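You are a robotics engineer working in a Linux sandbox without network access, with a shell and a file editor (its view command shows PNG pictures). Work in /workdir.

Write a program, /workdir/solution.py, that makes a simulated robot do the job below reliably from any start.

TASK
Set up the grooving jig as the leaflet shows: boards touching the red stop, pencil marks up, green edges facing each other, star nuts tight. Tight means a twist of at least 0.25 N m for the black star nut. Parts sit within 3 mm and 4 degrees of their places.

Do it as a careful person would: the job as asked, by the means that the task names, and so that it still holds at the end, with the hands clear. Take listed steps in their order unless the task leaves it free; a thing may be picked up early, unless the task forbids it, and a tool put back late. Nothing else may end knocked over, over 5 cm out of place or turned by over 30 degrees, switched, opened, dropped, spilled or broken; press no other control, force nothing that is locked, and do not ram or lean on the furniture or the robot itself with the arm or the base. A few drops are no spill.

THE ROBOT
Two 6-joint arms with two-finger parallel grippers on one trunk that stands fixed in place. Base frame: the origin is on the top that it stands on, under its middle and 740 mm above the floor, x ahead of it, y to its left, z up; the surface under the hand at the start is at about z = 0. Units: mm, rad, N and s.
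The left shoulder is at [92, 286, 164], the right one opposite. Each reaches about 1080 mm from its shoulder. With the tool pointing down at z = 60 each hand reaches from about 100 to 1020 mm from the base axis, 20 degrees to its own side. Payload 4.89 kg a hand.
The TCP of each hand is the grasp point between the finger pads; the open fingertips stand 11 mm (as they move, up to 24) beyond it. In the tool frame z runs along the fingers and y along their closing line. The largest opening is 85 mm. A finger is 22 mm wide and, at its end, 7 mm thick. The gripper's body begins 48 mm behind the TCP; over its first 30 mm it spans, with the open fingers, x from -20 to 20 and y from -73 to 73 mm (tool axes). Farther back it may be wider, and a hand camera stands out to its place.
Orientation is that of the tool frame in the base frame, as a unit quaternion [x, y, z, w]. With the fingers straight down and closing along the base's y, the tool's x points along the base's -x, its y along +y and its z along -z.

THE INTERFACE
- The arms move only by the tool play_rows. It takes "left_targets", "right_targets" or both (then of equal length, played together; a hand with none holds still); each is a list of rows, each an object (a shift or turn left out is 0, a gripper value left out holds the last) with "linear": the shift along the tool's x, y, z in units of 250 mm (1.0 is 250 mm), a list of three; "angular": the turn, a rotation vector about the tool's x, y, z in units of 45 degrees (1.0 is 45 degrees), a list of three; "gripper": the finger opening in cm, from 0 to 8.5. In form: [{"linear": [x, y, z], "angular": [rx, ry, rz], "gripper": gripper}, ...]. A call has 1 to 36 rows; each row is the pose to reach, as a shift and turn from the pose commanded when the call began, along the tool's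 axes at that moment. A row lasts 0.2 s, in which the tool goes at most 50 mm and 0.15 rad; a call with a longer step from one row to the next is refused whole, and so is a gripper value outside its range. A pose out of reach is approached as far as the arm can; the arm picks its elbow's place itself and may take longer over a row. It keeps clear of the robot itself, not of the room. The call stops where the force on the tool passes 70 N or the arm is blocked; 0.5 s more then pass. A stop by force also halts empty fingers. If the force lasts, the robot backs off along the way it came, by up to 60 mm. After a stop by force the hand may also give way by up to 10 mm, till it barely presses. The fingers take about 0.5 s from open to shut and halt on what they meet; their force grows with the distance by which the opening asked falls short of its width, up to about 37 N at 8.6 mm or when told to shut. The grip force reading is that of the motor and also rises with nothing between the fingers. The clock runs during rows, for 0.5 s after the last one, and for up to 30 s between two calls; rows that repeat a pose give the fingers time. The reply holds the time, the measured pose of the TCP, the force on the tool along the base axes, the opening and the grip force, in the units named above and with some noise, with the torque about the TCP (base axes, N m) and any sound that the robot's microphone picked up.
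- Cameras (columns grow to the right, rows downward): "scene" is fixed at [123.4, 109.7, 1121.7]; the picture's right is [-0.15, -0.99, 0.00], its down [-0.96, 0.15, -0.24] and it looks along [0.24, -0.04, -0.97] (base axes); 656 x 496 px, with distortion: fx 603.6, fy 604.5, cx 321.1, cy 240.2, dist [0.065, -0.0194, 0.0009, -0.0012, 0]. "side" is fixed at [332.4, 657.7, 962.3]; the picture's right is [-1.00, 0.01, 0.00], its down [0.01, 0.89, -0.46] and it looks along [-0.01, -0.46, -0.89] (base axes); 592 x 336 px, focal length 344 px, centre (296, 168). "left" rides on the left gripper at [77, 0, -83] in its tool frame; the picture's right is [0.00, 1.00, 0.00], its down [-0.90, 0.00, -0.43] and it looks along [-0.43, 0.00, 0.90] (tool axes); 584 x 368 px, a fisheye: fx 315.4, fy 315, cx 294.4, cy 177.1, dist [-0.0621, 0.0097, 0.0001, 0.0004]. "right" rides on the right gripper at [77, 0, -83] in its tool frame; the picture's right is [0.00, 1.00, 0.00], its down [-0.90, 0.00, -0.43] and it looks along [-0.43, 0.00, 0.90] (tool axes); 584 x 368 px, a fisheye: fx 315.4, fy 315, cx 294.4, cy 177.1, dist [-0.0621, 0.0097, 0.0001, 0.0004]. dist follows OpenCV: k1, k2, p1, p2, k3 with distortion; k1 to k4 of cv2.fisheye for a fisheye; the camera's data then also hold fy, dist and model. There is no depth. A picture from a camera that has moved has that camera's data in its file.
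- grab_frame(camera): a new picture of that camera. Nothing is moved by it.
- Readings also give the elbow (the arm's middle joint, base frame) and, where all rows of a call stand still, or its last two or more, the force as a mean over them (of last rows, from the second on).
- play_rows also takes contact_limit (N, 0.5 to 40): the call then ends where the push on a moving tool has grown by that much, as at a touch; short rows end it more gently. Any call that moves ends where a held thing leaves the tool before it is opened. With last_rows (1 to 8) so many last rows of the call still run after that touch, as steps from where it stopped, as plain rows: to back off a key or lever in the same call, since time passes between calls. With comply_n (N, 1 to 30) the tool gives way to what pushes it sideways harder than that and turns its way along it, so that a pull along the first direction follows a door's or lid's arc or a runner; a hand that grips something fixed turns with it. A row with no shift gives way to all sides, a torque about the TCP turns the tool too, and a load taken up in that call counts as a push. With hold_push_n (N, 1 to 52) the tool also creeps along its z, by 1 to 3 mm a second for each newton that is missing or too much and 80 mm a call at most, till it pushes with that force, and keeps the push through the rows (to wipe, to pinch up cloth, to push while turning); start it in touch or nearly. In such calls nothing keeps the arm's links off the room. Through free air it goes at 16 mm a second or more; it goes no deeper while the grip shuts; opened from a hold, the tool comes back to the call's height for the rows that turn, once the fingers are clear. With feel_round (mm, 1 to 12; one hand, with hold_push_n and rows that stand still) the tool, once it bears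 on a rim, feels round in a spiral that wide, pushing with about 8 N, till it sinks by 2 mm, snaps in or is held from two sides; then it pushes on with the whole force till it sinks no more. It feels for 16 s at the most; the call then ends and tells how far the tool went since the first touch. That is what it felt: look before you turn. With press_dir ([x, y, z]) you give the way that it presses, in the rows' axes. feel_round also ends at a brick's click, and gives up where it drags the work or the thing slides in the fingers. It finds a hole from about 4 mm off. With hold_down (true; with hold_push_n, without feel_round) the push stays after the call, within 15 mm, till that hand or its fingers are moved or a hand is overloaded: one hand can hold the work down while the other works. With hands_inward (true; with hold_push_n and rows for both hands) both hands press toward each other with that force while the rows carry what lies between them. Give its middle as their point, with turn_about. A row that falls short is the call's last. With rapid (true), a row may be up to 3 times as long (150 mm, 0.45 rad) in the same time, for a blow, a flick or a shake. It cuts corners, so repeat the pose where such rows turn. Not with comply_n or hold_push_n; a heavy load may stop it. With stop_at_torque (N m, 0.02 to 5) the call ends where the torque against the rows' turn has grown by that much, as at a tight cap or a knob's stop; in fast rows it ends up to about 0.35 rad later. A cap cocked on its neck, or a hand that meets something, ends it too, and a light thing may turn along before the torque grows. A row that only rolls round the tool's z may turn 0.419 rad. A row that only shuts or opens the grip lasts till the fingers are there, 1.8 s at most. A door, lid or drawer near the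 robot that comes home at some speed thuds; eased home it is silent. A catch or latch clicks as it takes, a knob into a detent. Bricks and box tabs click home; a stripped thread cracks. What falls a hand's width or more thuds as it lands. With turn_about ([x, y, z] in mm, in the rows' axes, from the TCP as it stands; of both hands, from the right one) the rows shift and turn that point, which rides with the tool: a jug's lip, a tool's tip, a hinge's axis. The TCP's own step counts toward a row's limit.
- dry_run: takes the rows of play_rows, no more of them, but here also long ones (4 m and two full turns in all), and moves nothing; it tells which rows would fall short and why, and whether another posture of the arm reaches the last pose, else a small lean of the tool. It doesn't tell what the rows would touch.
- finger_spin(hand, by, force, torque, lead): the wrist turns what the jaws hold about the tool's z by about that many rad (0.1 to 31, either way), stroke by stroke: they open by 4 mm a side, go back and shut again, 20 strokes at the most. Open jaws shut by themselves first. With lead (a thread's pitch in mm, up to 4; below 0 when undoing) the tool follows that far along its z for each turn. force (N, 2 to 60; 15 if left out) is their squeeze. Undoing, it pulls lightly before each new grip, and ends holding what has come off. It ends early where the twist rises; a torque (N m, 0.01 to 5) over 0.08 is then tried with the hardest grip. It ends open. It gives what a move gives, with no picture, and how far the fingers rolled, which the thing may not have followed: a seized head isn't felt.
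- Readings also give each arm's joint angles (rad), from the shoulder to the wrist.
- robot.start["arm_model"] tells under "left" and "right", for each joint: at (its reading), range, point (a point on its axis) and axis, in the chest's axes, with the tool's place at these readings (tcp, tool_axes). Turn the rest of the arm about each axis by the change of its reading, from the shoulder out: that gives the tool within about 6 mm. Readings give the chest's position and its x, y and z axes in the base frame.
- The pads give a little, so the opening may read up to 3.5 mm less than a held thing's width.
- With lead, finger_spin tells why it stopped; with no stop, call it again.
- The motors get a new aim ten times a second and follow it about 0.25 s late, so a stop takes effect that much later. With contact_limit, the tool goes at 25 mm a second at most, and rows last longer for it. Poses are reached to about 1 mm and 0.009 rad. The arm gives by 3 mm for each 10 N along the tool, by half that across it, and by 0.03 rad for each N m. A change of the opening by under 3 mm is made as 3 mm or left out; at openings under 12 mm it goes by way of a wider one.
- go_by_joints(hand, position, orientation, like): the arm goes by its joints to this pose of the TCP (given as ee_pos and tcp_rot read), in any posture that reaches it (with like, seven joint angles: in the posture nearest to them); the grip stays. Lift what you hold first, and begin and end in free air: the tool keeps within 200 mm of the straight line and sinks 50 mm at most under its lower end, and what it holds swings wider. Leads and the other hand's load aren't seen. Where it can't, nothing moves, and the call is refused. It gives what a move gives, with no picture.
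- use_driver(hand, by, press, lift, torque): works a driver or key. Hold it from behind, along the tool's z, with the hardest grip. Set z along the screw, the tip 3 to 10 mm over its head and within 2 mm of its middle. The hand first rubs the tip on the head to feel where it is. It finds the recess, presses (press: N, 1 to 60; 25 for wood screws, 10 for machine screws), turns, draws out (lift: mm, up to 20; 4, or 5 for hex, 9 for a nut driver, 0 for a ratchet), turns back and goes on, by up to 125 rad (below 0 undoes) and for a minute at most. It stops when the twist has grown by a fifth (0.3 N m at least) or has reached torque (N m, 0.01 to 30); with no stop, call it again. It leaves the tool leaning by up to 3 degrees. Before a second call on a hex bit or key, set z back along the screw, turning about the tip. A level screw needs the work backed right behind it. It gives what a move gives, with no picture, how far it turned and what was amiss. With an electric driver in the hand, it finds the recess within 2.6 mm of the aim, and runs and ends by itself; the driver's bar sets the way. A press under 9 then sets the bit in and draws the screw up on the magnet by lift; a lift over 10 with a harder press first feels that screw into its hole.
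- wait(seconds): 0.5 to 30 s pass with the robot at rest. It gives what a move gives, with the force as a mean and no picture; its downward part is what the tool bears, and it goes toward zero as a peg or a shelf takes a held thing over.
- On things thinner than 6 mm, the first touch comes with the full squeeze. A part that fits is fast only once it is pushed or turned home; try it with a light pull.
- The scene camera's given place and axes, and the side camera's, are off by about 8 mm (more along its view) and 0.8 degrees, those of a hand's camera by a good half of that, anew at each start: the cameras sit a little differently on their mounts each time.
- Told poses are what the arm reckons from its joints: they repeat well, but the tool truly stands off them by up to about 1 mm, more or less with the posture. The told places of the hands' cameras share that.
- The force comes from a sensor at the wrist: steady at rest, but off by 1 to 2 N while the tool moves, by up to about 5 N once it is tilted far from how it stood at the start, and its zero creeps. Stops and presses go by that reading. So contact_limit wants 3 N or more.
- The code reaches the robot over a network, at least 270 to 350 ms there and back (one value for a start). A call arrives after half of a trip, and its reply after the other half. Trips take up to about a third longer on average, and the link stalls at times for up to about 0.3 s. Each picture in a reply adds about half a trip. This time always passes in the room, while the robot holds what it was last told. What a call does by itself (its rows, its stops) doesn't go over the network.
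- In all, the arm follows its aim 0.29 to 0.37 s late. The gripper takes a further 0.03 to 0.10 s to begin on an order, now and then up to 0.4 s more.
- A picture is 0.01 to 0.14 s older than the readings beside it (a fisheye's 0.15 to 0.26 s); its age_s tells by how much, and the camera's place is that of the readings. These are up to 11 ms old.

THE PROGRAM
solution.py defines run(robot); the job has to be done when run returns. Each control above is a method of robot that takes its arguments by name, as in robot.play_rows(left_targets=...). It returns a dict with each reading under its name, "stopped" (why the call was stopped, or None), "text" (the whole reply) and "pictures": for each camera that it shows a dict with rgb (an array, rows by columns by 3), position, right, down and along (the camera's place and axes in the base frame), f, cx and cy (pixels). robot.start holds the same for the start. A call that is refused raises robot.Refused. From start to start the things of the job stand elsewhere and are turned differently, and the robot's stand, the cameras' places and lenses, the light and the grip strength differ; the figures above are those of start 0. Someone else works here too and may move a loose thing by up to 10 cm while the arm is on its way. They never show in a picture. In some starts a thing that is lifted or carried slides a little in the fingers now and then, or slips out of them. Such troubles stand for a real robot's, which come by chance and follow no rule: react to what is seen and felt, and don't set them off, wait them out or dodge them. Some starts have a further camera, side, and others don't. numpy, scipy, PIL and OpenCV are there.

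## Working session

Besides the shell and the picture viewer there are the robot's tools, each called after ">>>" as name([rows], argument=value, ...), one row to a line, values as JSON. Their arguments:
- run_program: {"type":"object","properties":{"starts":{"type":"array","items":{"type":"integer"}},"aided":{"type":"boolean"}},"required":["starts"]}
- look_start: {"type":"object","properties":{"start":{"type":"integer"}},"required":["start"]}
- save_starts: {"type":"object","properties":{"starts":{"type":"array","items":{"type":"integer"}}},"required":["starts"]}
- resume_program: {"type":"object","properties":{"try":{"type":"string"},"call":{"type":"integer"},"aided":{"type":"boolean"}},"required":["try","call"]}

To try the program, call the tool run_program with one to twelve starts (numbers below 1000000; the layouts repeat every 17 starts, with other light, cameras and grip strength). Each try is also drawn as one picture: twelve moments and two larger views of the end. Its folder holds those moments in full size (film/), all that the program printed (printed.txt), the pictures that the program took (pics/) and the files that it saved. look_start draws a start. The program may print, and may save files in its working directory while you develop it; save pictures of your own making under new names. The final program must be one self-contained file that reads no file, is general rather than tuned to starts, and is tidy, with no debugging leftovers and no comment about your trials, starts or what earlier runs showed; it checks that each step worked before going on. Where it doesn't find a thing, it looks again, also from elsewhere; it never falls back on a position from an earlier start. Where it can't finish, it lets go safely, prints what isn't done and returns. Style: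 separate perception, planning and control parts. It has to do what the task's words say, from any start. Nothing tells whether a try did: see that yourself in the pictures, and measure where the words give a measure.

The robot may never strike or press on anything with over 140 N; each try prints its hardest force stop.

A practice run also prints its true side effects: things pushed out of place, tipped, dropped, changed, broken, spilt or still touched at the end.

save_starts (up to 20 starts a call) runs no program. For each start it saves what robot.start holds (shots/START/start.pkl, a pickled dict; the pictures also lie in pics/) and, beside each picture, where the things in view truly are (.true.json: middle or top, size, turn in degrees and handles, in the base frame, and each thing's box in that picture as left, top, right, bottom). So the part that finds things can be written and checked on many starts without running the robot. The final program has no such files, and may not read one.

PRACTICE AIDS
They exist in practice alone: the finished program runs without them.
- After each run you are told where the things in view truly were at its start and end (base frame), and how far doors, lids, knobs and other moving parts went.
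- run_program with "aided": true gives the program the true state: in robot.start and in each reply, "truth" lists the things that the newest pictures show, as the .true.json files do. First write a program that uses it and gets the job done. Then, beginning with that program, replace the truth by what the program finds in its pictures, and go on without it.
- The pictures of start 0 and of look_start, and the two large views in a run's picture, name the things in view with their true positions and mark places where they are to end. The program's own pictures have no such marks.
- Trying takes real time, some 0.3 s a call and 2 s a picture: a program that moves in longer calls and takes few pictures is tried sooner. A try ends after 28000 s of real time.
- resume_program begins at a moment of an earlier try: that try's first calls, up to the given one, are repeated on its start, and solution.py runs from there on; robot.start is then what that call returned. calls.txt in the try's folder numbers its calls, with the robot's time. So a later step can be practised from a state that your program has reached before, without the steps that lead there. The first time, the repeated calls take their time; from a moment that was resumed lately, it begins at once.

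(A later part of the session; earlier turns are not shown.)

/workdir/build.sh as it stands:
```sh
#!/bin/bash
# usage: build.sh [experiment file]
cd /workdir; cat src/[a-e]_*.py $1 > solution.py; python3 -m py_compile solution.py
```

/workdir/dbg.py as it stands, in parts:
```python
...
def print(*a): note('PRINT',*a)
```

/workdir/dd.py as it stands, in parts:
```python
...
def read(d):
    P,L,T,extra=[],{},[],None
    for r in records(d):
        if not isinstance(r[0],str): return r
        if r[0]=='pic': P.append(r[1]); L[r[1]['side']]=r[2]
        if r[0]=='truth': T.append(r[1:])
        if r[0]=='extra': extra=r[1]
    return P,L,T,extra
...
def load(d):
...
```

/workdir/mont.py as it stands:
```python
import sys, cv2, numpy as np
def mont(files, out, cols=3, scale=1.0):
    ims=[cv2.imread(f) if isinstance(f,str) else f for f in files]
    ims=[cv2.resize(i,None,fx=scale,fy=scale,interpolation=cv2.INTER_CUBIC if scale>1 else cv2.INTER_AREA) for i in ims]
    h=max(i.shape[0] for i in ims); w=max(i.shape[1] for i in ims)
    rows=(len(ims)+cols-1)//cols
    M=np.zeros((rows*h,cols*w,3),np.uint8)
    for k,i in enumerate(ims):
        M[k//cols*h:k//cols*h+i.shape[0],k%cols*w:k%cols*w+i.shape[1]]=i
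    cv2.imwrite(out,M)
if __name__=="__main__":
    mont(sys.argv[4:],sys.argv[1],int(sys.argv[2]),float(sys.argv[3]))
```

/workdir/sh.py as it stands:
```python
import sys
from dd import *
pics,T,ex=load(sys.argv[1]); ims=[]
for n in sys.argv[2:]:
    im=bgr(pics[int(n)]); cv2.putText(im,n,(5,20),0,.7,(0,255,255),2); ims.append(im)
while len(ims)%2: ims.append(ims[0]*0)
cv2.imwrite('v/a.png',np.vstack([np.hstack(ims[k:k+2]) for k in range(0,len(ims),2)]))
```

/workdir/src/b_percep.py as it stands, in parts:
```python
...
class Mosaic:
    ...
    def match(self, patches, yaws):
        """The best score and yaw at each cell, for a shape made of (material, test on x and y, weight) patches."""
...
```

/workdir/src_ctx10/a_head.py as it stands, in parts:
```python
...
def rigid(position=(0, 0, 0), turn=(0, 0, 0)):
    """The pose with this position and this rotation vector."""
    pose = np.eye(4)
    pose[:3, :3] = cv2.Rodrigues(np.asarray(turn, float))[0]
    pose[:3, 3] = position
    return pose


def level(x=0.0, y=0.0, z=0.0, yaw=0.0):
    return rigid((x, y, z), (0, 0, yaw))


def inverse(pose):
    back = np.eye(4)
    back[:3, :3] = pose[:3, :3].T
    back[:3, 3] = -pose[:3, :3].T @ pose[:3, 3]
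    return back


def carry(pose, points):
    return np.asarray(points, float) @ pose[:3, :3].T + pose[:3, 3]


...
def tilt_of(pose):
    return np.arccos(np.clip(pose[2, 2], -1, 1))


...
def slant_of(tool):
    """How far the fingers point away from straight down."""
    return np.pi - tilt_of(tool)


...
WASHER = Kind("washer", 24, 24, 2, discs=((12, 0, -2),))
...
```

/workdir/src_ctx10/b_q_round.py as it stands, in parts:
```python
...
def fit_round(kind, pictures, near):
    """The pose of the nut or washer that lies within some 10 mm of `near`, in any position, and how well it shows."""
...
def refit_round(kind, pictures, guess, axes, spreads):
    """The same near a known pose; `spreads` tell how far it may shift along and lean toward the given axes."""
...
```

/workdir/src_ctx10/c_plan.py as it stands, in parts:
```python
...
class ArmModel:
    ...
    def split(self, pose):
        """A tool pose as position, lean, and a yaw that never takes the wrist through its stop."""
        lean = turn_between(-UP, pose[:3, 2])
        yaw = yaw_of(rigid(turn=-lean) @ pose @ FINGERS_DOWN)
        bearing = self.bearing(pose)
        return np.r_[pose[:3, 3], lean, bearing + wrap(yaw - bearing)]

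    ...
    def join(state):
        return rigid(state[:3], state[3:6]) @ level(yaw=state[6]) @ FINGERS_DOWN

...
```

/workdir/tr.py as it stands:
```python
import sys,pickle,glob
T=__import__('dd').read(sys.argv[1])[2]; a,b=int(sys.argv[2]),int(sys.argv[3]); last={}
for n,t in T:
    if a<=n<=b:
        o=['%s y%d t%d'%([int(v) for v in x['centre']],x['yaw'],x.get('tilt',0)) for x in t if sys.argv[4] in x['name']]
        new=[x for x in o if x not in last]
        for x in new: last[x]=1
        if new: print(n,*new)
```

```bash
cd /workdir && sed -n 265,688p src/c_plan.py
```

```text
        half = LEAFLET_WIDTH / 2 + 5
        groups += [(self.jig, self.JIG_BLOCKS + self.STUD_BLOCKS + self.WALL),
                   (self.leaflet @ rigid(turn=(0, -LEAFLET_SLOPE, 0)), ((0, -half, -200), (LEAFLET_LENGTH, half, 3)))]
        return groups + [group for part in self.parts if part is not without for group in part.kind.solids(part.pose)]

    def on_leaflet(self, point):
        """What seems to lie there is only printed."""
        local = carry(inverse(self.leaflet), point)
        return local[0] > 5 and abs(local[1]) < LEAFLET_WIDTH / 2 + 20

    def within_jig(self, point):
        """What seems to lie there is the jig's own plate."""
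        local = carry(inverse(self.jig), point)
        return local[2] < -3 and (abs(local[:2]) < np.subtract(JIG_HALF, 10)).all()

    def on_ridge(self, part):
        ball = np.r_[part.middle, 4][None, None]
        return any(Boxes([(tray.pose, tray.kind.ridges)]).gap_to_balls(ball)[0] < 0
                   for tray in self.loose(HARDWARE_BOARD))

    def on_bench(self, points, margin):
        local = carry(inverse(self.jig), points)
        return (abs(local[..., 0]) < BENCH_HALF - margin) & (local[..., 1] > margin - BENCH_BACK)

    def obstacles(self, side, without=None):
        return Boxes([(np.eye(4), [self.TABLE, self.OFF_LIMITS[side]])] + self.things(without))


class Space:
    """The room that one arm has, with its fingers at some opening and perhaps a load in them."""

    MARGIN = 12.0
    SHYNESS = np.r_[8, 20, 12, 16, 29, 29, np.full(16, 16)]    # how far the robot keeps its hand off its arms' balls

    def __init__(self, arm, obstacles, other_arm, gap, load=()):
        self.arm, self.obstacles, self.other_arm = arm, obstacles, other_arm
        self.body = Boxes([(np.eye(4), hand_blocks(gap)), (np.eye(4), CAMERA_BLOCK), *load])

    def clearance(self, poses):
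        """The least distance to anything at each of these tool poses; below zero also out of reach."""
        poses = np.asarray(poses)
        balls = self.arm.balls(poses)
        near = np.concatenate([balls[:, :self.arm.BALLS_TO_ELBOW], np.tile(self.other_arm, (len(poses), 1, 1))], 1)
        near[..., :3] = (near[..., :3] - poses[:, None, :3, 3]) @ poses[:, :3, :3]
        near[..., 3] += np.resize(self.SHYNESS, near.shape[1])
        between = length(balls[:, :, None, :3] - self.other_arm[:, :3]) - balls[:, :, None, 3] - self.other_arm[:, 3]
        gaps = [self.body.gap_to_boxes(poses, self.obstacles), self.body.gap_to_balls(near), between.min((1, 2)) - 15,
                self.obstacles.gap_to_balls(balls[:, self.arm.BALLS_OF_FOOT:]) - 5]
        return np.where(self.arm.solve(poses)[2] > 0.04, np.min(gaps, 0), -1e3)

    def along(self, poses):
        return self.clearance(self.arm.rows_through(poses, 15, 0.08)).min()

    def route(self, start, goal):
        """Poses through which the tool gets clear from start to goal, or None."""
        ends = self.clearance([start, goal])
        if ends[1] < 0:
            return None
        needed = min(self.MARGIN, ends.min() - 1)

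        def free(*poses):
            return self.along(poses) >= needed

        def ways():
            yield []
            for lift in (0, 50):
                rises = [(end, max(start[2, 3], goal[2, 3]) + lift - end[2, 3]) for end in (start, goal)]
                yield [shifted(end, rise * UP) for end, rise in rises if rise > 1]
            outward, inward, stops = [], [], self.stops_between(start, goal)
            for stop in stops[self.clearance(stops) > needed][:120]:
                if free(start, stop):
                    outward.append(stop)
                    yield from ([stop, *more] for more in [[]] + [[other] for other in inward[:4]])
                if free(stop, goal):
                    inward.append(stop)
                    yield from ([other, stop] for other in outward[:4])

        return next(([*way, goal] for way in ways() if free(start, *way, goal)), None)

    def stops_between(self, start, goal):
        """Poses scattered about the arc round the arm's foot, none below its lower end; the nearest to it first."""
        chance, cost = np.random.default_rng(0), np.array([1, 1, 1, 300, 300, 300, 150])
        start, goal = self.arm.split(start), self.arm.split(goal)
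        shares = np.clip(chance.uniform(-0.2, 1.2, 500), 0, 1)
        ends = np.array([start, goal])[:, :2] - self.arm.base[:2]
        radii, angles = (np.interp(shares, (0, 1), both) for both in (length(ends), np.arctan2(ends[:, 1], ends[:, 0])))
        stops = start + shares[:, None] * (goal - start)
        stops[:, :3] = self.arm.base + radii[:, None] * heading(angles)
        stops[:, 2] = chance.uniform(min(start[2], goal[2]), max(start[2], goal[2]) + 120, 500)
        scatter = chance.uniform(0.5, 2, (500, 1)) * chance.normal(0, (90, 90, 0, 0, 0, 0, 0.5), stops.shape)
        stops += scatter
        order = np.argsort(length((stops - start) * cost) + length((stops - goal) * cost) + length(scatter * cost))
        return np.array([self.arm.join(stop) for stop in stops[order]])


PARKED = {"left": tool_pose((300, 720, 400), 0.8), "right": tool_pose((300, -720, 400), -0.8)}
OTHER_SIDE = {"left": "right", "right": "left"}
GRIP_DEPTH, PINCH_START, RELEASE, MOST_SLANT = 9.5, 2.5, 4.5, np.radians(56)
CLEAR_OF_FOOT = 112.0    # how far from the axis of an arm's foot a part can be lifted straight up
ROUND_YAWS = np.radians(np.add.outer((0, 30, 15, 45), np.arange(0, 360, 60))).ravel()


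def lift_for(kind):
    """How high a part is lifted: over all that lies about, and a long part higher, as it may swing."""
    return 72 + 0.09 * kind.length


@dataclass
class Grip:
    """A way to hold a part: `hold` is the tool's pose in the part's frame."""
    side: str
    part: Part
    hold: np.ndarray
    opening: float

    def tool_at(self, part_pose):
        return part_pose @ self.hold


def is_pinch(kind, hold):
    return kind is WASHER and carry(inverse(hold), kind.middle)[2] > tip_reach(kind.width)


def hold_with_tips_at(kind, tips):
    return tips @ rigid((0, 0, -tip_reach(kind.width)))


def flat_holds(kind, plain):
    """Holds across a flat part, handiest first; `plain` ones are upright and near its middle."""
    offsets = np.arange(0, 46 if plain else kind.length / 2 - 14, 15)
    leans = (0,) if plain else np.radians((0, 15, -15, 30, -30))
    options = itertools.product(np.r_[offsets, -offsets[1:]], leans, (GRIP_DEPTH, GRIP_DEPTH - 2), (0, np.pi))
    for offset, lean, depth, yaw in sorted(options, key=lambda one: abs(one[0]) + 120 * abs(one[1]) - 20 * one[2]):
        yield hold_with_tips_at(kind, tool_pose((offset, 0, 8 * abs(np.sin(lean)) - depth), yaw, lean))


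def straight_holds(kind):
    """Holds along a round part's axis; a nut is best taken between its lobes."""
    for depth, yaw in itertools.product((13, 10) if kind is NUT else (4.5,), ROUND_YAWS):
        yield hold_with_tips_at(kind, tool_pose((0, 0, -depth), yaw))


def level_diameters(part):
    """The yaws at which level fingers close along a diameter of a round part."""
    axis = part.pose[:3, 2]
    if abs(axis[2]) > (0.97 if part.kind is NUT else 0.995):
        return yaw_of(part.pose) + ROUND_YAWS[:12 if part.kind is NUT else None]
    return np.arctan2(axis[1], axis[0]) + np.array([0, np.pi])


def rim_holds(part):
    """Holds on a round part's rim with the fingers level, those first that lie nearest to its axis."""
    seats = {NUT: ((0, 6.5), (4, 5), (-4, 5), (7, 3), (-7, 3)),
             WASHER: ((0, 4), (5, 3), (-5, 3), (8.5, 3), (-8.5, 3))}[part.kind]
    pitches = np.radians((0, 12, -12, 24, -24, 35, -35, 45, -45, 55, -55))
    holds = []
    for yaw, pitch, (aside, beyond) in itertools.product(level_diameters(part), pitches, seats):
        tips = tool_pose(part.middle, yaw, pitch) @ rigid((aside, 0, beyond))
        holds.append(hold_with_tips_at(part.kind, inverse(part.pose) @ tips))
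    return sorted(holds, key=lambda hold: round(slant_of(hold) / 0.1))


def pinch_holds(part):
    """Upright fingertips ride up over a washer that lies flat; their corners take it, once they touch down."""
    leans = np.radians((-40, -30, -50, 30, -22, 22))
    for aside, lean, yaw in itertools.product((0, 2, -2), leans, level_diameters(part)):
        corner = tool_pose(part.middle + PINCH_START * UP + aside * heading(yaw), yaw, lean)
        yield hold_with_tips_at(WASHER, inverse(part.pose) @ corner @ level(x=-np.sign(lean) * FINGER_HALF))


def fitting_holds(part):
    """The holds in which a part can be fitted to the jig."""
    if not part.kind.discs:
        return list(flat_holds(part.kind, True))
    if part.kind is NUT:
        return list(straight_holds(NUT))
    return [*straight_holds(WASHER), *(rim_holds(part) if tilt_of(part.pose) > 0.1 else ()), *pinch_holds(part)]


def moving_holds(part):
    """The holds in which a part can be laid elsewhere."""
    if not part.kind.discs:
        return list(flat_holds(part.kind, False))
    return rim_holds(part) if part.kind is NUT else fitting_holds(part)


def resting_poses(grip):
    """Lists of ways in which the held part can lie at the origin: upright, then a nut on its side and on its rim."""
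    kind = grip.part.kind
    fall = 4.5 if kind is WASHER else 0.0
    square = level(yaw=-np.arctan2(-grip.hold[0, 1], grip.hold[1, 1]))
    for tilt in np.radians((0, 49, 86) if kind is NUT else (0,)):
        poses = [rigid(turn=(0, sign * tilt, 0)) @ square for sign in ((1, -1) if tilt else (1,))]
        poses = [shifted(pose, (fall - kind.underside(pose)) * UP) for pose in poses
                 if slant_of(grip.tool_at(pose)) < MOST_SLANT]
        yield [level(yaw=turn * np.pi / 4) @ pose for pose in poses for turn in range(8)]


class Planner:
    """Chooses arms, viewpoints, grips and places to put things down; one arm works while the other is parked."""

    # Ways to look at a point, the best first: how much higher, how far back, and at what pitch.
    STANCES = [(0, 0, 0), (30, 60, 0), (30, -80, -0.45), (120, 0, -0.2), (120, 110, 0.15), (120, -150, -0.6)]

    def __init__(self, scene, arms):
        self.scene, self.arms = scene, arms
        self.parked = {side: arm.balls(PARKED[side][None])[0] for side, arm in arms.items()}
        self.working, self.failed_grips, self.chance = "right", [], np.random.default_rng(0)

    def space(self, side, gap, without=None, load=(), other_arm=None):
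        other_arm = self.parked[OTHER_SIDE[side]] if other_arm is None else other_arm
        return Space(self.arms[side], self.scene.obstacles(side, without), other_arm, gap, load)

    def sides_for(self, point):
        """The arms, the handier one first."""
        def awkwardness(side):
            return abs(length((point - self.arms[side].base)[:2]) - 450) - 120 * (side == self.working)

        return sorted(self.arms, key=awkwardness)

    def viewpoints(self, point, height, count, facing=0.0):
        """An arm, and `count` poses about `height` over the point from which its camera sees it from several sides."""
        yaws = facing + np.radians((0, 90, -90, 45, -45, 135, -135, 180))
        for extra, back, pitch in self.STANCES:
            above = point + (height + extra) * UP
            poses = np.array([tool_pose(above - back * heading(yaw), yaw, pitch) for yaw in yaws])
            for side in self.sides_for(point):
                free = np.flatnonzero(self.space(side, FULL_GAP).clearance(poses) > Space.MARGIN + 3)
                if len(free) >= count:
                    others = sorted(free[1:], key=lambda k: abs(abs(wrap(yaws[k] - yaws[free[0]])) - 1.6))
                    return side, list(poses[[free[0], *others][:count]])
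        return self.working, []

    def reachable(self, space, poses, lift):
        """Yields the indices of the tool poses that can be come down to from `lift` above."""
        for index, pose in enumerate(poses):
            column = np.array([shifted(pose, height * UP) for height in (0, 20, 45, lift)])
            in_reach = space.arm.solve(column)[2].min() > 0.08
            if in_reach and all(space.clearance(stretch).min() > 1.2 for stretch in (column[:1], column[1:])):
                yield index

    def reaches(self, side, pose, gap, part=None, lift=72):
        return bool(list(self.reachable(self.space(side, gap, part), [pose], lift)))

    def laden_space(self, grip):
        kind = grip.part.kind
        return self.space(grip.side, kind.width, grip.part, kind.solids(inverse(grip.hold)))

    def headroom(self, grip, pose):
        """How high to lift the part from this pose: less than usual where its end would meet the robot's shoulder."""
        heights = np.linspace(lift_for(grip.part.kind), 30, 8)
        room = self.laden_space(grip).clearance([shifted(grip.tool_at(pose), height * UP) for height in heights])
        return heights[0 if room[0] > 0 else np.argmax(np.minimum(room, Space.MARGIN))]

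    def near_foot(self, kind, pose):
        feet = np.array([[(*arm.base[:2], pose[2, 3], CLEAR_OF_FOOT) for arm in self.arms.values()]])
        return Boxes(kind.solids(pose)).gap_to_balls(feet)[0] < 0

    def sidestep(self, grip):
        """Poses of the held part that take it away from an arm's foot before it is lifted; none if it lies clear."""
        kind, start = grip.part.kind, shifted(grip.part.pose, 4 * UP)
        if not self.near_foot(kind, start):
            return []
        space = self.laden_space(grip)
        least = min(space.clearance([grip.tool_at(start)])[0], 3) - 1
        ends = [shifted(start, far * way) for far in (15, 30, 45, 60) for way in heading(np.arange(12) * np.pi / 6)]
        ends = [end for end in ends
                if not self.near_foot(kind, end) and space.along([grip.tool_at(start), grip.tool_at(end)]) > least]
        return [start, max(ends, key=lambda end: self.headroom(grip, end))] if ends else []

    def has_failed(self, tool):
        return any(length((tool - failed)[:3, 3]) < 6 and abs(tool[:3, 1] @ failed[:3, 1]) > 0.98
                   for failed in self.failed_grips)

    def grips(self, part, holds):
        """Yields the grips by which the part can be taken, in the order of the holds."""
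        kind, sides = part.kind, self.sides_for(part.middle)
        ajar, shut = ({side: self.space(side, kind.width + spare, part) for side in sides} for spare in (6, 0))
        if self.scene.on_ridge(part):
            holds = [hold for hold in holds if not is_pinch(kind, hold)]
        for hold, side in itertools.product(holds, sides):
            tool = part.pose @ hold
            if slant_of(tool) > MOST_SLANT or self.has_failed(tool):
                continue
            if list(self.reachable(ajar[side], [tool], lift_for(kind))) and shut[side].clearance([tool])[0] > 0.8:
                spares = () if is_pinch(kind, hold) else (18, 12)
                spare = next((spare for spare in spares if self.reaches(side, tool, kind.width + spare, part)), 6)
                yield Grip(side, part, hold, kind.width + spare)

    def landings(self, grip, places):
        """Yields those of the places where the grip can put the part down."""
        space = self.space(grip.side, grip.part.kind.width + RELEASE, grip.part)
        for index in self.reachable(space, (grip.tool_at(place) for place in places), lift_for(grip.part.kind)):
            if self.headroom(grip, places[index]) == lift_for(grip.part.kind):
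                yield places[index]

    def transfer(self, part, places):
        """A grip that takes the part straight to one of the places, and that place; or None."""
        for grip in itertools.islice(self.grips(part, fitting_holds(part)), 60):
            if part.kind is NUT and not self.can_spin(grip.side, grip.tool_at(places[0]), part):
                continue
            arm = self.arms[grip.side]
            roll = arm.split(grip.tool_at(part.pose))[6]
            handiest = sorted(places, key=lambda place: abs(arm.split(grip.tool_at(place))[6] - roll / 2))
            for place in self.landings(grip, handiest):
                return grip, place
        return None

    def handiest(self, parts, places):
        """The part to take next: one that lies on top, that can go straight to its place, and that is near."""
        parts = sorted(parts, key=lambda part: length(part.middle - places[0][:3, 3]) - 100 * (part.middle[2] > 24))
        return next((part for plan in (self.transfer, self.regrip) for part in parts if plan(part, places)), parts[0])

    def squaring_pushes(self, slack):
        """(slot, start, travel, fingers' gap) of the pushes that the boards need, in order, in the jig's frame."""
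        from_afar, sideways, lengthways = [], [], []
        for slot, fence in zip(self.scene.slots_of(BOARD), self.scene.slots_of(STRIP)):
            lies, sign = inverse(self.scene.jig) @ slot.part.pose, np.sign(slot.pose[1, 3])
            outer_side = carry(lies, [(x * STRIP.length / 2, sign * BOARD.width / 2, 0) for x in (-1, 1)])
            edge = (sign * outer_side[:, 1]).max()
            if edge > BOARD.width + slack and fence.part is None:
                start = level(0, sign * (edge + 16), 4, -sign * np.pi / 2)
                sideways.append((slot, start, edge + 5.5 - BOARD.width, 66))
            short = (slot.pose - lies)[0, 3]
            if short > 22:
                from_afar.append((slot, level(*carry(lies, (-BOARD.length / 2 - 19, 0, 0))[:2], 4), short, 0))
            elif short > slack:
                lengthways.append((slot, level(lies[0, 3] - BOARD.length / 2 - 19, slot.pose[1, 3], 4), short + 11, 0))
        return from_afar or sideways + lengthways

    def fingertips_at(self, spot, gap, may_lean):
        """An arm, and its most upright pose with the fingertips at the spot and closing along its y; or None."""
        axes = [(0, 1, 0), (0, -1, 0)] + ([(1, 0, 0), (-1, 0, 0)] if gap == 0 else [])
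        leans = [np.zeros(3)] + [angle * np.array(axis) for angle in (0.2, 0.35, 0.5) for axis in axes if may_lean]
        for lean, side, yaw in itertools.product(leans, self.sides_for(spot[:3, 3]), (0, np.pi)):
            pose = spot @ rigid(10 * np.sin(length(lean)) * UP, lean) @ tool_pose(tip_reach(gap) * UP, yaw)
            if self.reaches(side, pose, gap):
                return side, pose
        return None

    def can_spin(self, side, tool, part):
        """Whether this arm has room to turn its wrist at the tool's pose, or as much as the other has."""
        poses = [tool @ level(yaw=turn * np.pi / 8) for turn in range(16)]
        room = {one: (self.space(one, 58, part).clearance(poses) > 3).sum() for one in self.arms}
        return room[side] >= room[OTHER_SIDE[side]]

    def free_places(self, part, poses):
        """The poses, moved to where the part lies well clear of all else and within easy reach; the best first."""
        spots = np.mgrid[220:541:32, -640:641:32, 0:1].reshape(3, -1).T
        feet = np.array([arm.base * (1, 1, 0) for arm in self.arms.values()])
        spots = spots[(length(spots[:, None] - feet).min(1) > 275) & self.scene.on_bench(spots, 70)]
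        others = Boxes(self.scene.things(part) + [(self.scene.jig, Scene.BENCH_ENDS)]
                       + [(level(*foot), ((-85, -85, 0), (85, 85, 100))) for foot in feet])
        options = []
        for pose in poses:
            places = np.array([shifted(pose, spot) for spot in spots])
            room = Boxes([(np.eye(4), part.kind.block)]).gap_to_boxes(places, others)
            cost = length(spots[:, :2] - part.middle[:2]) - 6 * np.minimum(room, 70)
            options += [(cost[k], places[k]) for k in np.argsort(cost)[:16] if room[k] > 20]
        return [place for _, place in sorted(options, key=lambda option: option[0])]

    def resting_place(self, grip):
        """A free place on the table for the held part, as upright as the grip allows; or None."""
        for poses in resting_poses(grip):
            for place in self.landings(grip, self.free_places(grip.part, poses)):
                return place
        return None

    def neighbours(self, part):
        """The loose parts that may hem this one in, nearest first."""
        body = Boxes(part.kind.solids(part.pose))
        gaps = {other: body.gap_to(Boxes(other.kind.solids(other.pose)))
                for kind in (BOARD, STRIP, RAIL, NUT) for other in self.scene.loose(kind) if other is not part}
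        return sorted((other for other in gaps if gaps[other] < 25), key=gaps.get)

    def regrip(self, part, places=()):
        """A grip, and a free place on the table from where the part is better to take to `places`; or None."""
        grips = list(itertools.islice(self.grips(part, moving_holds(part)), 40))
        for rank in range(3 if part.kind is NUT else 1):
            for grip in grips:
                poses = list(resting_poses(grip))[rank]
                if poses and (rank == 0 or not places or tilt_of(poses[0]) < tilt_of(part.pose) - 0.3):
                    for place in itertools.islice(self.landings(grip, self.free_places(part, poses)), 8):
                        with lying_at(part, place):
                            if rank or not places or self.transfer(part, places):
                                return grip, place
        return None

    def slides(self, part):
        """Yields straight shifts, short ones first, that bring the part to where the fingers get round it."""
        others, body = Boxes(self.scene.things(part)), Boxes(part.kind.solids(shifted(part.pose, 3 * UP)))
        least = min(body.gap_to(others), 1) - 1
        lanes = [yaw_of(pose) for pose in (self.scene.jig, *(board.pose for board in self.scene.loose(HARDWARE_BOARD)))]
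        ways = np.r_[np.add.outer(lanes, np.arange(4) * np.pi / 2).ravel(), np.arange(12) * np.pi / 6]
        for distance, way in itertools.product((28, 12, 52, 92, 152, 232, 6), heading(self.chance.permutation(ways))):
            path = np.array([rigid(step * way) for step in np.linspace(0, distance, distance // 4 + 1)])
            end = path[-1] @ part.pose
            if body.gap_to_boxes(path, others).min() > least and self.scene.on_bench(end[:3, 3], 45):
                with lying_at(part, end):
                    helps = next(self.grips(part, moving_holds(part)[:150:2]), None)
                if helps:
                    yield distance * way

    def drag(self, part):
        """For a part that the fingers can't get round: an arm, its pose on the part, and a shift to a freer spot."""
        upside_down = rigid(turn=(np.pi, 0, 0)) @ part.pose
        top = np.r_[part.middle[:2], -part.kind.underside(upside_down)] if part.kind.discs else part.pose[:3, 3]
        for shift in itertools.islice(self.slides(part), 8):
            along = level(*top + 3 * UP, np.arctan2(shift[1], shift[0]))
            for aside, turn in itertools.product((0, 5, -5, 9, -9), (0, np.pi / 2)):
                plan = self.fingertips_at(along @ level(yaw=turn) @ level(y=aside), 0, True)
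                if plan and self.space(plan[0], 0, part).along([plan[1], shifted(plan[1], shift)]) > 1:
                    return *plan, shift
        return None


@contextlib.contextmanager
def lying_at(part, pose):
    """Lets plans be made as if the part lay at this pose."""
    now, part.pose = part.pose, pose
    try:
        yield
    finally:
        part.pose = now
```

```bash
cd /workdir && python3 sh.py 027_start138 195 197 198 199 && cp v/a.png v/b.png && python3 sh.py 028_start142 141 143 144 145 && python3 - <<'E'
import cv2,numpy as np
cv2.imwrite('v/c.png',np.vstack([cv2.imread('v/b.png'),cv2.imread('v/a.png')]))
E
for r in 027_start138 028_start142; do python3 tr.py $r 380 900 washer | tail -14; done
```

```text
468 [258, -82, 59] y180 t1
470 [259, -83, 60] y180 t1
472 [259, -83, 53] y180 t1
473 [259, -83, 52] y180 t1
474 [259, -83, 47] y180 t0
527 [493, 48, 19] y-96 t1
528 [493, 48, 92] y-96 t1
530 [400, -81, 81] y-157 t3
532 [401, -85, 61] y-157 t2
536 [401, -85, 57] y-157 t2
538 [401, -84, 54] y-162 t38
597 [401, -84, 54] y-162 t37
627 [401, -84, 54] y-163 t38
647 [401, -82, 47] y-169 t0
380 [258, -58, 47] y158 t0 [401, -58, 47] y-158 t0 [495, -142, 18] y-90 t0 [259, -182, 47] y-100 t0
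382 [493, -141, 20] y-83 t3
383 [493, -141, 94] y-83 t3
385 [400, -182, 79] y-66 t5
387 [399, -182, 61] y-66 t3
391 [398, -182, 62] y-66 t4
393 [398, -182, 62] y-66 t3
394 [399, -182, 57] y-66 t3
396 [399, -182, 54] y-69 t37
562 [399, -182, 54] y-69 t38
583 [401, -183, 47] y-60 t0
```

View /workdir/v/c.png

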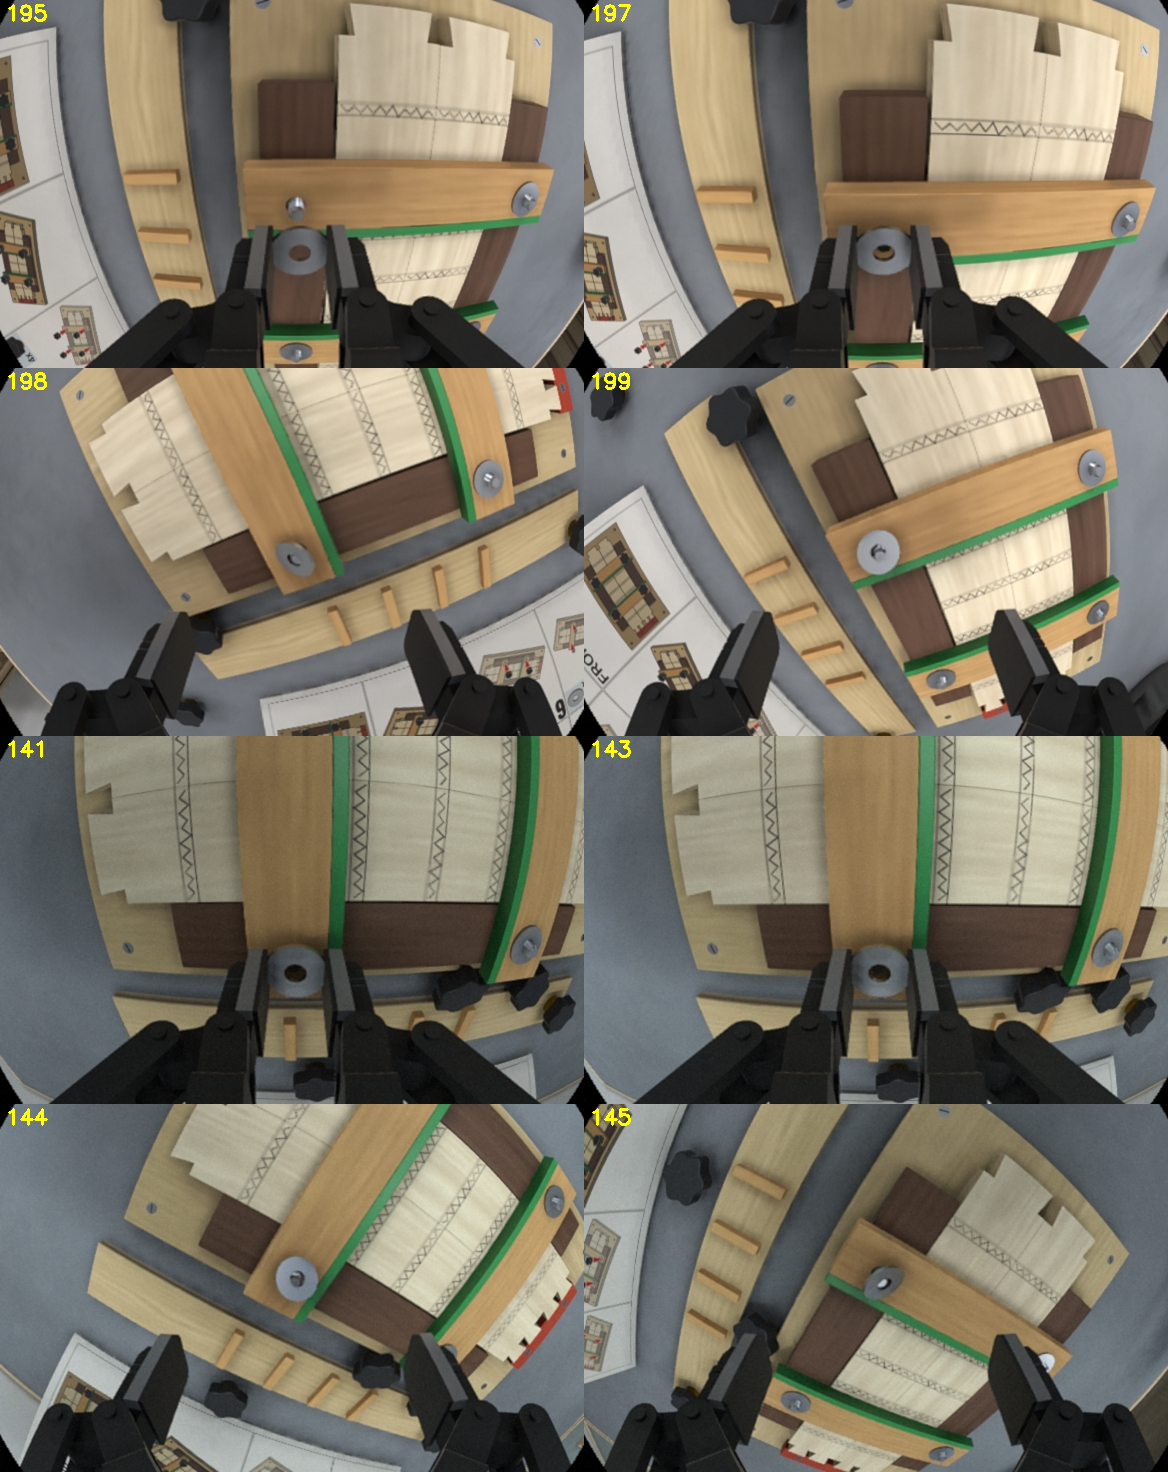

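```bash
cd /workdir && ./build.sh && cat dd.py && cat t_wz.py | head -50; cat > t_feel.py <<'E'
import glob,re,numpy as np,collections
np.set_printoptions(precision=2,suppress=True,linewidth=200)
out=collections.defaultdict(list)
for f in sorted(glob.glob('runs/02[5-9]*/log.txt')+glob.glob('runs/03*/log.txt')):
    L=open(f).read().split('\n'); cur=None
    for i,l in enumerate(L):
        m=re.match(r'> slip_over_studs \w+, <\S+ \S+ (\S+)',l)
        if m: cur=m.group(1)
        elif l.startswith('> ') and not l.startswith('> line_up'): cur=None
        m=re.match(r'< line_up <\S+ \S+ (\S+) y\S+ t(\S+)>',l)
        if m and cur:
            g=float(m.group(1)); seq=[]
            for k in L[i+1:i+7]:
                mm=re.match(r"  #\d+ t\S+\s+\w \d+r (\{.*?\})? ?<\S+ \S+ (\S+)",k)
                if mm and mm.group(1): seq.append(('H' if 'feel_round' in mm.group(1) else 'c' if 'STOP' in k else '-',round(float(mm.group(2))-g,1)))
                elif mm: break
            out[cur].append((f[5:-8],round(180-float(m.group(2))),seq))
for k,v in out.items():
    print(k,len(v),collections.Counter(''.join(s[0] for s in x[2]) for x in v))
    for x in v:
        if x[2] and x[2][0][0]!='-': print('   ',*x)
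E
python3 t_feel.py
```

```text
import pickle,numpy as np,cv2,solution as S,glob
from mont import mont
np.set_printoptions(precision=2,suppress=True,linewidth=200)
L_=S.CAMERA_LEAN; CM=np.array([[0,-np.cos(L_),-np.sin(L_),76.8],[1,0,0,0],[0,-np.sin(L_),np.cos(L_),-83.6],[0,0,0,1]])
def records(d):
    d=d if '/' in d else glob.glob('/workdir/runs/'+d)[0]
    with open(d+'/dump.pkl','rb') as f:
        while 1:
            try: yield pickle.load(f)
            except Exception: return
def read(d):
    P,L,T,extra=[],{},[],None
    for r in records(d):
        if not isinstance(r[0],str): return r
        if r[0]=='pic': P.append(r[1]); L[r[1]['side']]=r[2]
        if r[0]=='truth': T.append(r[1:])
        if r[0]=='extra': extra=r[1]
    return P,L,T,extra
class Lazy:
    def __init__(s,f,n): s.f,s.n,s.c=f,n,{}
    def __len__(s): return s.n
    def __getitem__(s,k):
        if isinstance(k,slice): return [s[i] for i in range(s.n)[k]]
        k=range(s.n)[k]
        if k not in s.c: s.c[k]=s.f(k)
        return s.c[k]
def raw(p): return p['raw'] if p['raw'].ndim==3 else cv2.imdecode(p['raw'],1)
def load(d):
    d=d if '/' in d else glob.glob('/workdir/runs/'+d)[0]
    P,L,T,extra=read(d); lens={}
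    for k,l in L.items():
        q=S.Lens(dict(f=l['focal'][0],fy=l['focal'][1],cx=l['centre'][0],cy=l['centre'][1],dist=l['terms'],rgb=raw(P[0])))
        q.correction=l['correction']; q.table_tint=l['tint']; q.calibrated=True; lens[k]=q
    def mk(n):
        p=P[n]; t=p['told']; q=S.Picture(dict(right=t[:3,0],down=t[:3,1],along=t[:3,2],position=t[:3,3],rgb=raw(p)),lens[p['side']],p['tool'],p['gap'],p['balls']); q.n=n; q.side=p['side']; return q
    return Lazy(mk,len(P)),T,extra
def bgr(p): return np.ascontiguousarray(p.raw[:,:,::-1].astype(np.uint8))
def crop(p,pt,r=60,s=3,pts=None,g=1.0):
    c=p.project(np.array(pt,float)); M=np.array([[s,0,(r-c[0])*s],[0,s,(r-c[1])*s]])
    im=cv2.warpAffine((255*(bgr(p)/255.)**g).astype(np.uint8),M,(2*r*s,2*r*s),flags=cv2.INTER_CUBIC)
    if pts is not None:
        for u in p.project(pts): cv2.circle(im,tuple(np.round(M@np.r_[u,1]).astype(int).tolist()),1,(0,0,255),-1)
    return im
import re,glob,numpy as np
R=[]
for d in sorted(glob.glob('runs/02[05-7]_start*')+glob.glob('runs/019*')):
    try: L=open(d+'/log.txt').read().split('\n')
    except Exception: continue
    cur=None
    for l in L:
        m=re.match(r'> take Grip\((\w+) washer<(\S+) (\S+) (\S+) y(\S+) t(\S+)> hold<(\S+) (\S+) (\S+) y(\S+) t(\S+)>',l)
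        if m: cur=[d[5:],float(m.group(4)),float(m.group(6)),float(m.group(11))]
        elif cur and l.startswith('< take'): R.append(cur+['ok']); cur=None
        elif cur and l.startswith('! Setback'): R.append(cur+[l[10:70]]); cur=None
on=[r for r in R if 16.5<r[1]<22 and r[2]<6]
print(len(R),len(on),np.percentile([r[1] for r in on],[0,5,25,50,75,95,100]))
for r in on:
    if r[4]!='ok' or abs(r[1]-19)>0.9: print(r)
27.50 82 Counter({'--': 72, '-c': 6, 'cH-': 4})
    025_start121 0 [('c', 24.4), ('H', -2.6), ('-', -1.2)]
    026_start136 0 [('c', 25.0), ('H', -3.1), ('-', -1.4)]
    027_start135 0 [('c', 25.8), ('H', -1.9), ('-', -1.3)]
    027_start137 0 [('c', 24.6), ('H', -2.7), ('-', -0.8)]
28.00 77 Counter({'--': 37, '-c': 36, 'cH-': 4})
    025_start133 0 [('c', 20.3), ('H', -0.4), ('-', -0.3)]
    026_start122 0 [('c', 21.0), ('H', -0.7), ('-', -0.7)]
    027_start139 0 [('c', 20.2), ('H', -0.5), ('-', -0.5)]
    031_start139 0 [('c', 20.8), ('H', -0.7), ('-', -0.7)]
35.00 116 Counter({'--': 95, 'cH-': 17, 'cc': 3, 'c-': 1})
    025_start120 0 [('c', 3.1), ('H', -2.2), ('-', -1.5)]
    025_start132 0 [('c', 3.0), ('H', -2.4), ('-', -1.3)]
    025_start132 0 [('c', 4.2), ('H', -2.4), ('-', -1.4)]
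    025_start133 0 [('c', 3.8), ('H', -3.6), ('-', -1.1)]
    025_start133 0 [('c', 3.2), ('H', -3.5), ('-', -1.8)]
    026_start126 0 [('c', 3.2), ('H', -2.5), ('-', -0.9)]
    026_start127 0 [('c', 2.6), ('H', -1.7), ('-', -0.9)]
    027_start134 0 [('c', 3.7), ('H', -3.9), ('-', -1.1)]
    027_start134 0 [('c', 2.0), ('-', 0.0)]
    027_start135 0 [('c', 2.7), ('H', -4.4), ('-', -1.4)]
    027_start135 0 [('c', 3.5), ('H', -3.2), ('-', -1.1)]
    027_start138 0 [('c', 1.2), ('c', 1.2)]
    027_start140 0 [('c', 3.5), ('H', -3.0), ('-', -0.9)]
    028_start141 0 [('c', 2.6), ('H', -0.8), ('-', -0.8)]
    028_start142 0 [('c', 1.2), ('c', 1.2)]
    035_start132 0 [('c', 3.5), ('H', -3.0), ('-', -1.1)]
    035_start132 0 [('c', 3.0), ('H', -3.8), ('-', -1.0)]
    035_start145 0 [('c', 2.6), ('H', -3.7), ('-', -1.0)]
    035_start157 0 [('c', 3.0), ('H', -2.8), ('-', -1.1)]
    035_start161 0 [('c', 1.0), ('c', 0.9)]
    035_start161 0 [('c', 2.8), ('H', -4.8), ('-', -0.8)]
```

```bash
cd /workdir && cat > t_hw.py <<'E'
import glob,re,pickle,numpy as np,dd,solution as S
out=[]
for d in sorted(glob.glob('runs/02[5-8]*')+glob.glob('runs/035*')):
    try: L=open(d+'/log.txt').read().split('\n')
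    except Exception: continue
    want=[];n=0;seq=0
    for l in L:
        m=re.match(r'  #(\d+)',l)
        if m: n=int(m.group(1))
        if l.startswith('> take'): seq+=1
        m=re.match(r'  = refit_round washer, \(pic(\d+)\), <(\S+) (\S+) (\S+) y\S+ t(\S+)>, ndarray, \(2.50.*-> \(<(\S+) (\S+) (\S+) y\S+ t(\S+)>, (\S+)\)',l)
        if m: want.append((n,seq,int(m.group(1)),np.array(m.groups()[1:],float)))
    if not want: continue
    P,T,ex=dd.load(d)
    for n,seq,k,v in want:
        tr=[t for c,t in T if c==n]
        ws=[np.array(t['centre'],float) for t in (tr[0] if tr else []) if 'washer' in t['name']]
        if not ws: continue
        w=min(ws,key=lambda c:np.linalg.norm(c-v[4:7]))
        if np.linalg.norm(w-v[4:7])>8: continue
        p=P[k]; inv=S.inverse(p.tool)
        out.append((d[5:],seq,k,p.gap,S.carry(inv,w+(0,0,1)),S.carry(inv,v[4:7]),S.carry(inv,v[:3]),v[8],np.degrees(S.slant_of(p.tool))))
    del P
pickle.dump(out,open('v/hw.pkl','wb'))
E
python3 t_hw.py; python3 - <<'E'
import pickle,numpy as np,itertools
np.set_printoptions(precision=1,suppress=True,linewidth=200)
o=[x for x in pickle.load(open('/workdir/v/hw.pkl','rb')) if x[8]<8]
G=[list(g) for k,g in itertools.groupby(o,key=lambda x:x[:2])]
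print(len(o),len(G))
first=np.array([np.r_[g[0][4],g[0][5]-g[0][4]] for g in G]); last=np.array([np.r_[g[-1][4],g[-1][5]-g[-1][4],g[-1][4]-g[0][4]] for g in G if len(g)>1])
print('first true / err'); print(np.percentile(first,[0,5,25,50,75,95,100],axis=0)); print('last true / err / slide'); print(np.percentile(last,[0,5,25,50,75,95,100],axis=0))
for g in G:
    if len(g)>1 and abs((g[-1][5]-g[-1][4])[2])>1.7: print(g[0][0],g[0][2],[ (x[3],x[4][[0,2]],x[5][[0,2]]) for x in (g[0],g[1],g[-1])].__repr__().replace('array',''))
E
```

```text
473 115
first true / err
[[-1.7 -0.7 17.4 -1.6 -1.6 -1.8]
 [-1.  -0.6 18.7 -1.1 -0.7 -1.6]
 [-0.4 -0.2 19.5 -0.4 -0.3 -0.9]
 [-0.   0.  20.  -0.   0.  -0.5]
 [ 0.5  0.3 20.4  0.4  0.4 -0.1]
 [ 1.   0.6 20.9  0.7  0.8  0.8]
 [ 2.1  1.1 21.6  1.4  1.   2.1]]
last true / err / slide
[[-1.8 -1.1 15.3 -2.8 -1.1 -1.2 -1.4 -1.1 -3.1]
 [-1.3 -0.6 18.1 -1.9 -0.6 -0.8 -0.7 -0.7 -1. ]
 [-0.5 -0.3 19.5 -1.1 -0.2 -0.2 -0.3 -0.4 -0.4]
 [ 0.  -0.  19.8 -0.7  0.   0.1  0.  -0.1 -0.2]
 [ 0.5  0.2 20.2 -0.3  0.3  0.4  0.3  0.2  0.2]
 [ 1.   0.7 20.8  0.2  0.7  1.3  0.8  0.7  0.6]
 [ 1.8  1.1 21.4  1.1  1.6  3.8  1.4  1.1  1. ]]
026_start127 106 [(22.4, ([ 0.5, 19. ]), ([-1.1, 19. ])), (22.0, ([-0.9, 15.9]), ([-2.8, 18.5])), (22.0, ([-0.7, 16.1]), ([-3.3, 18.5]))]
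027_start138 194 [(22.3, ([-0.4, 20. ]), ([ 0.1, 20.4])), (22.0, ([-0., 17.]), ([-2.4, 19.9])), (22.0, ([ 0.1, 17.8]), ([-2.7, 20.3]))]
028_start142 139 [(22.4, ([ 2.1, 17.4]), ([ 0.9, 19.5])), (22.4, ([ 1.5, 17.6]), ([ 0.4, 19.5])), (22.4, ([ 1.8, 18.1]), ([ 0.1, 20.2]))]
035_start161 160 [(22.0, ([ 0.2, 18.4]), ([-0.6, 19.1])), (22.0, ([ 0.4, 15.8]), ([-2.3, 19. ])), (22.0, ([-0.3, 15.3]), ([-3. , 19.1]))]
035_start161 179 [(23.2, ([ 0.8, 20.1]), ([-0. , 20.9])), (22.4, ([ 0.5, 20.4]), ([-0.9, 20.9])), (22.4, ([ 0.5, 19.8]), ([-1.1, 21.5]))]
```

```bash
cd /workdir && cat > t_hang.py <<'E'
import numpy as np,dd,solution as S
for run,ks,place in (('035_start161',(164,165),(208.9,-7.47,48.1)),('027_start138',(198,199),(401.3,-81.78,48.2)),('028_start142',(144,145),(400.64,-181.78,48.4))):
    P,T,ex=dd.load(run); pics=[P[k] for k in ks]; pl=S.level(*place)
    pose,sc=S.fit_round(S.WASHER,pics,S.carry(pl,S.WASHER.middle))
    print(run,S.carry(pose,S.WASHER.middle),np.degrees(S.tilt_of(pose)),pose[:3,2],sc)
    pose,sc=S.fit_round(S.WASHER,pics,S.carry(pose,S.WASHER.middle))
    print('   again',S.carry(pose,S.WASHER.middle),np.degrees(S.tilt_of(pose)),pose[:3,2],sc)
E
python3 t_hang.py
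```

```text
035_start161 [205.61  -7.3   54.1 ] 39.61095053075023 [-0.64  0.02  0.77] 1.1143921501788958
   again [205.68  -7.33  53.97] 40.556403944317715 [-0.65 -0.03  0.76] 1.0866198465787988
027_start138 [401.4  -84.59  54.55] 36.70009564987298 [ 0.06 -0.59  0.8 ] 1.037544539286259
   again [401.42 -84.6   54.39] 35.733042110841296 [ 0.06 -0.58  0.81] 1.0054435273054567
028_start142 [ 398.56 -181.76   54.07] 36.28942545297232 [-0.59  0.06  0.81] 0.9986488617869358
   again [ 398.53 -181.7    53.99] 35.51195752706219 [-0.58  0.06  0.81] 0.9689573857553337
```

```bash
cd /workdir && cat > t_hw2.py <<'E'
import pickle,numpy as np,itertools,dd,solution as S
o=[x for x in pickle.load(open('/workdir/v/hw.pkl','rb')) if x[8]<8]
priors=[(2.5,0.4,1.5),(1.5,0.4,1.5),(1.2,0.4,2.5),(1.5,0.4,3)]
res={p:[] for p in priors}
for run,rows in itertools.groupby(o,key=lambda x:x[0]):
    P,T,ex=dd.load(run)
    for k,g in itertools.groupby(list(rows),key=lambda x:x[1]):
        g=list(g)
        if len(g)<2: continue
        for pr in priors:
            local=S.rigid(g[0][6],(np.pi,0,0))
            for x in g:
                p=P[x[2]]
                pose,sc=S.refit_round(S.WASHER,[p],p.tool@local,p.tool[:3,:3],(*pr,0.15,0.02,0.15))
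                local=S.rigid((S.inverse(p.tool)@pose)[:3,3],(np.pi,0,0))
            res[pr].append(np.r_[local[:3,3]-g[-1][4],sc,g[-1][4][2]])
    del P
for pr,r in res.items():
    r=np.array(r); print(pr); print(np.percentile(r[:,:4],[0,5,25,50,75,95,100],axis=0).T); print('  slid:',r[r[:,4]<18.2][:,[0,2]].tolist().__repr__()[:0],np.round(r[r[:,4]<18.2][:,[0,2]],1).tolist())
E
time python3 t_hw2.py
```

```text
(2.5, 0.4, 1.5)
[[-3.09 -1.9  -1.09 -0.68 -0.34  0.19  0.99]
 [-1.11 -0.59 -0.2  -0.    0.32  0.7   1.26]
 [-1.08 -0.66 -0.3   0.19  0.56  1.17  3.47]
 [ 0.57  0.75  0.81  0.84  0.86  0.91  0.94]]
  slid:  [[-0.3, 0.8], [-0.7, 0.9], [-1.1, 1.0], [-2.7, 2.5], [-3.1, 2.7], [-2.7, 0.7], [-1.6, 2.0], [-2.5, 3.5], [-1.4, 1.2]]
(1.5, 0.4, 1.5)
[[-2.72 -1.72 -0.9  -0.56 -0.18  0.26  1.3 ]
 [-1.11 -0.57 -0.2   0.02  0.36  0.69  1.38]
 [-1.28 -0.88 -0.39 -0.04  0.26  1.16  3.18]
 [ 0.56  0.75  0.8   0.84  0.86  0.9   0.94]]
  slid:  [[-0.2, 0.7], [-0.2, 0.2], [-0.7, 0.7], [-2.5, 2.4], [-2.7, 2.3], [-2.7, 0.7], [-1.7, 2.1], [-2.4, 3.2], [-1.0, 0.7]]
(1.2, 0.4, 2.5)
[[-1.93 -1.48 -0.91 -0.57 -0.17  0.36  1.43]
 [-1.15 -0.54 -0.22  0.02  0.31  0.76  1.33]
 [-1.79 -1.05 -0.52 -0.02  0.39  1.03  2.56]
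 [ 0.55  0.75  0.8   0.84  0.86  0.91  0.94]]
  slid:  [[1.3, -1.6], [0.1, -0.2], [-0.3, 0.2], [-0.9, 0.6], [-1.4, 1.0], [-1.2, -1.2], [-1.9, 2.6], [-1.3, 1.9], [-1.1, 0.8]]
(1.5, 0.4, 3)
[[-2.12 -1.68 -1.18 -0.74 -0.38  0.31  0.98]
 [-1.17 -0.54 -0.21  0.02  0.32  0.73  1.3 ]
 [-2.11 -0.52 -0.12  0.18  0.66  1.39  2.09]
 [ 0.58  0.75  0.8   0.84  0.86  0.92  0.94]]
  slid:  [[0.3, -0.1], [-0.4, 0.4], [-0.8, 0.7], [-0.5, 0.2], [-1.3, 0.7], [-1.3, -1.1], [-1.6, 2.1], [-0.7, 0.9], [-0.8, 0.3]]
real	4m4.043s
user	3m59.606s
sys	0m1.567s
```

```bash
cd /workdir && sed -e "s#sorted(glob.glob('runs/02\[5-8\]\*')+glob.glob('runs/035\*'))#sorted(glob.glob('runs/018*')+glob.glob('runs/02[1-48]*'))#; s#v/hw.pkl#v/hw2.pkl#" t_hw.py > t_hwb.py && python3 t_hwb.py && sed -e "s#hw.pkl','rb')) if x\[8\]<8#hw2.pkl','rb')) if x[8]>=15#; s#^priors=.*#priors=[(2.5,0.4,1.5),(1.5,0.4,2.5)]#; s#local=S.rigid(g\[0\]\[6\],(np.pi,0,0))#local=S.inverse(P[g[0][2]].tool)@S.level(*S.carry(P[g[0][2]].tool,g[0][6]))#; s#local=S.rigid((S.inverse(p.tool)@pose)\[:3,3\],(np.pi,0,0))#local=S.inverse(p.tool)@pose#; s#if len(g)<2: continue#pass#; s#res\[pr\].append(np.r_\[local\[:3,3\]-g\[-1\]\[4\]#res[pr].append(np.r_[p.tool[:3,:3]@(local[:3,3]-g[-1][4])#; s#print(pr)#print(pr,len(r))#" t_hw2.py > t_hw3.py && time python3 t_hw3.py
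```

```text
(2.5, 0.4, 1.5) 14
[[-1.64 -1.19 -0.66 -0.31  0.19  0.77  0.81]
 [-0.61 -0.59 -0.22 -0.02  0.19  0.47  0.52]
 [ 0.05  0.54  1.29  1.85  2.18  3.12  3.38]
 [ 0.62  0.69  0.83  0.9   0.94  0.99  1.01]]
  slid:  []
(1.5, 0.4, 2.5) 14
[[-1.56 -1.19 -0.64 -0.31  0.1   0.87  1.27]
 [-0.59 -0.56 -0.18  0.04  0.34  0.48  0.5 ]
 [-0.33 -0.14  1.18  1.73  2.25  2.94  3.05]
 [ 0.61  0.68  0.82  0.91  0.96  1.    1.02]]
  slid:  []
real	0m8.885s
user	0m8.604s
sys	0m0.318s
```

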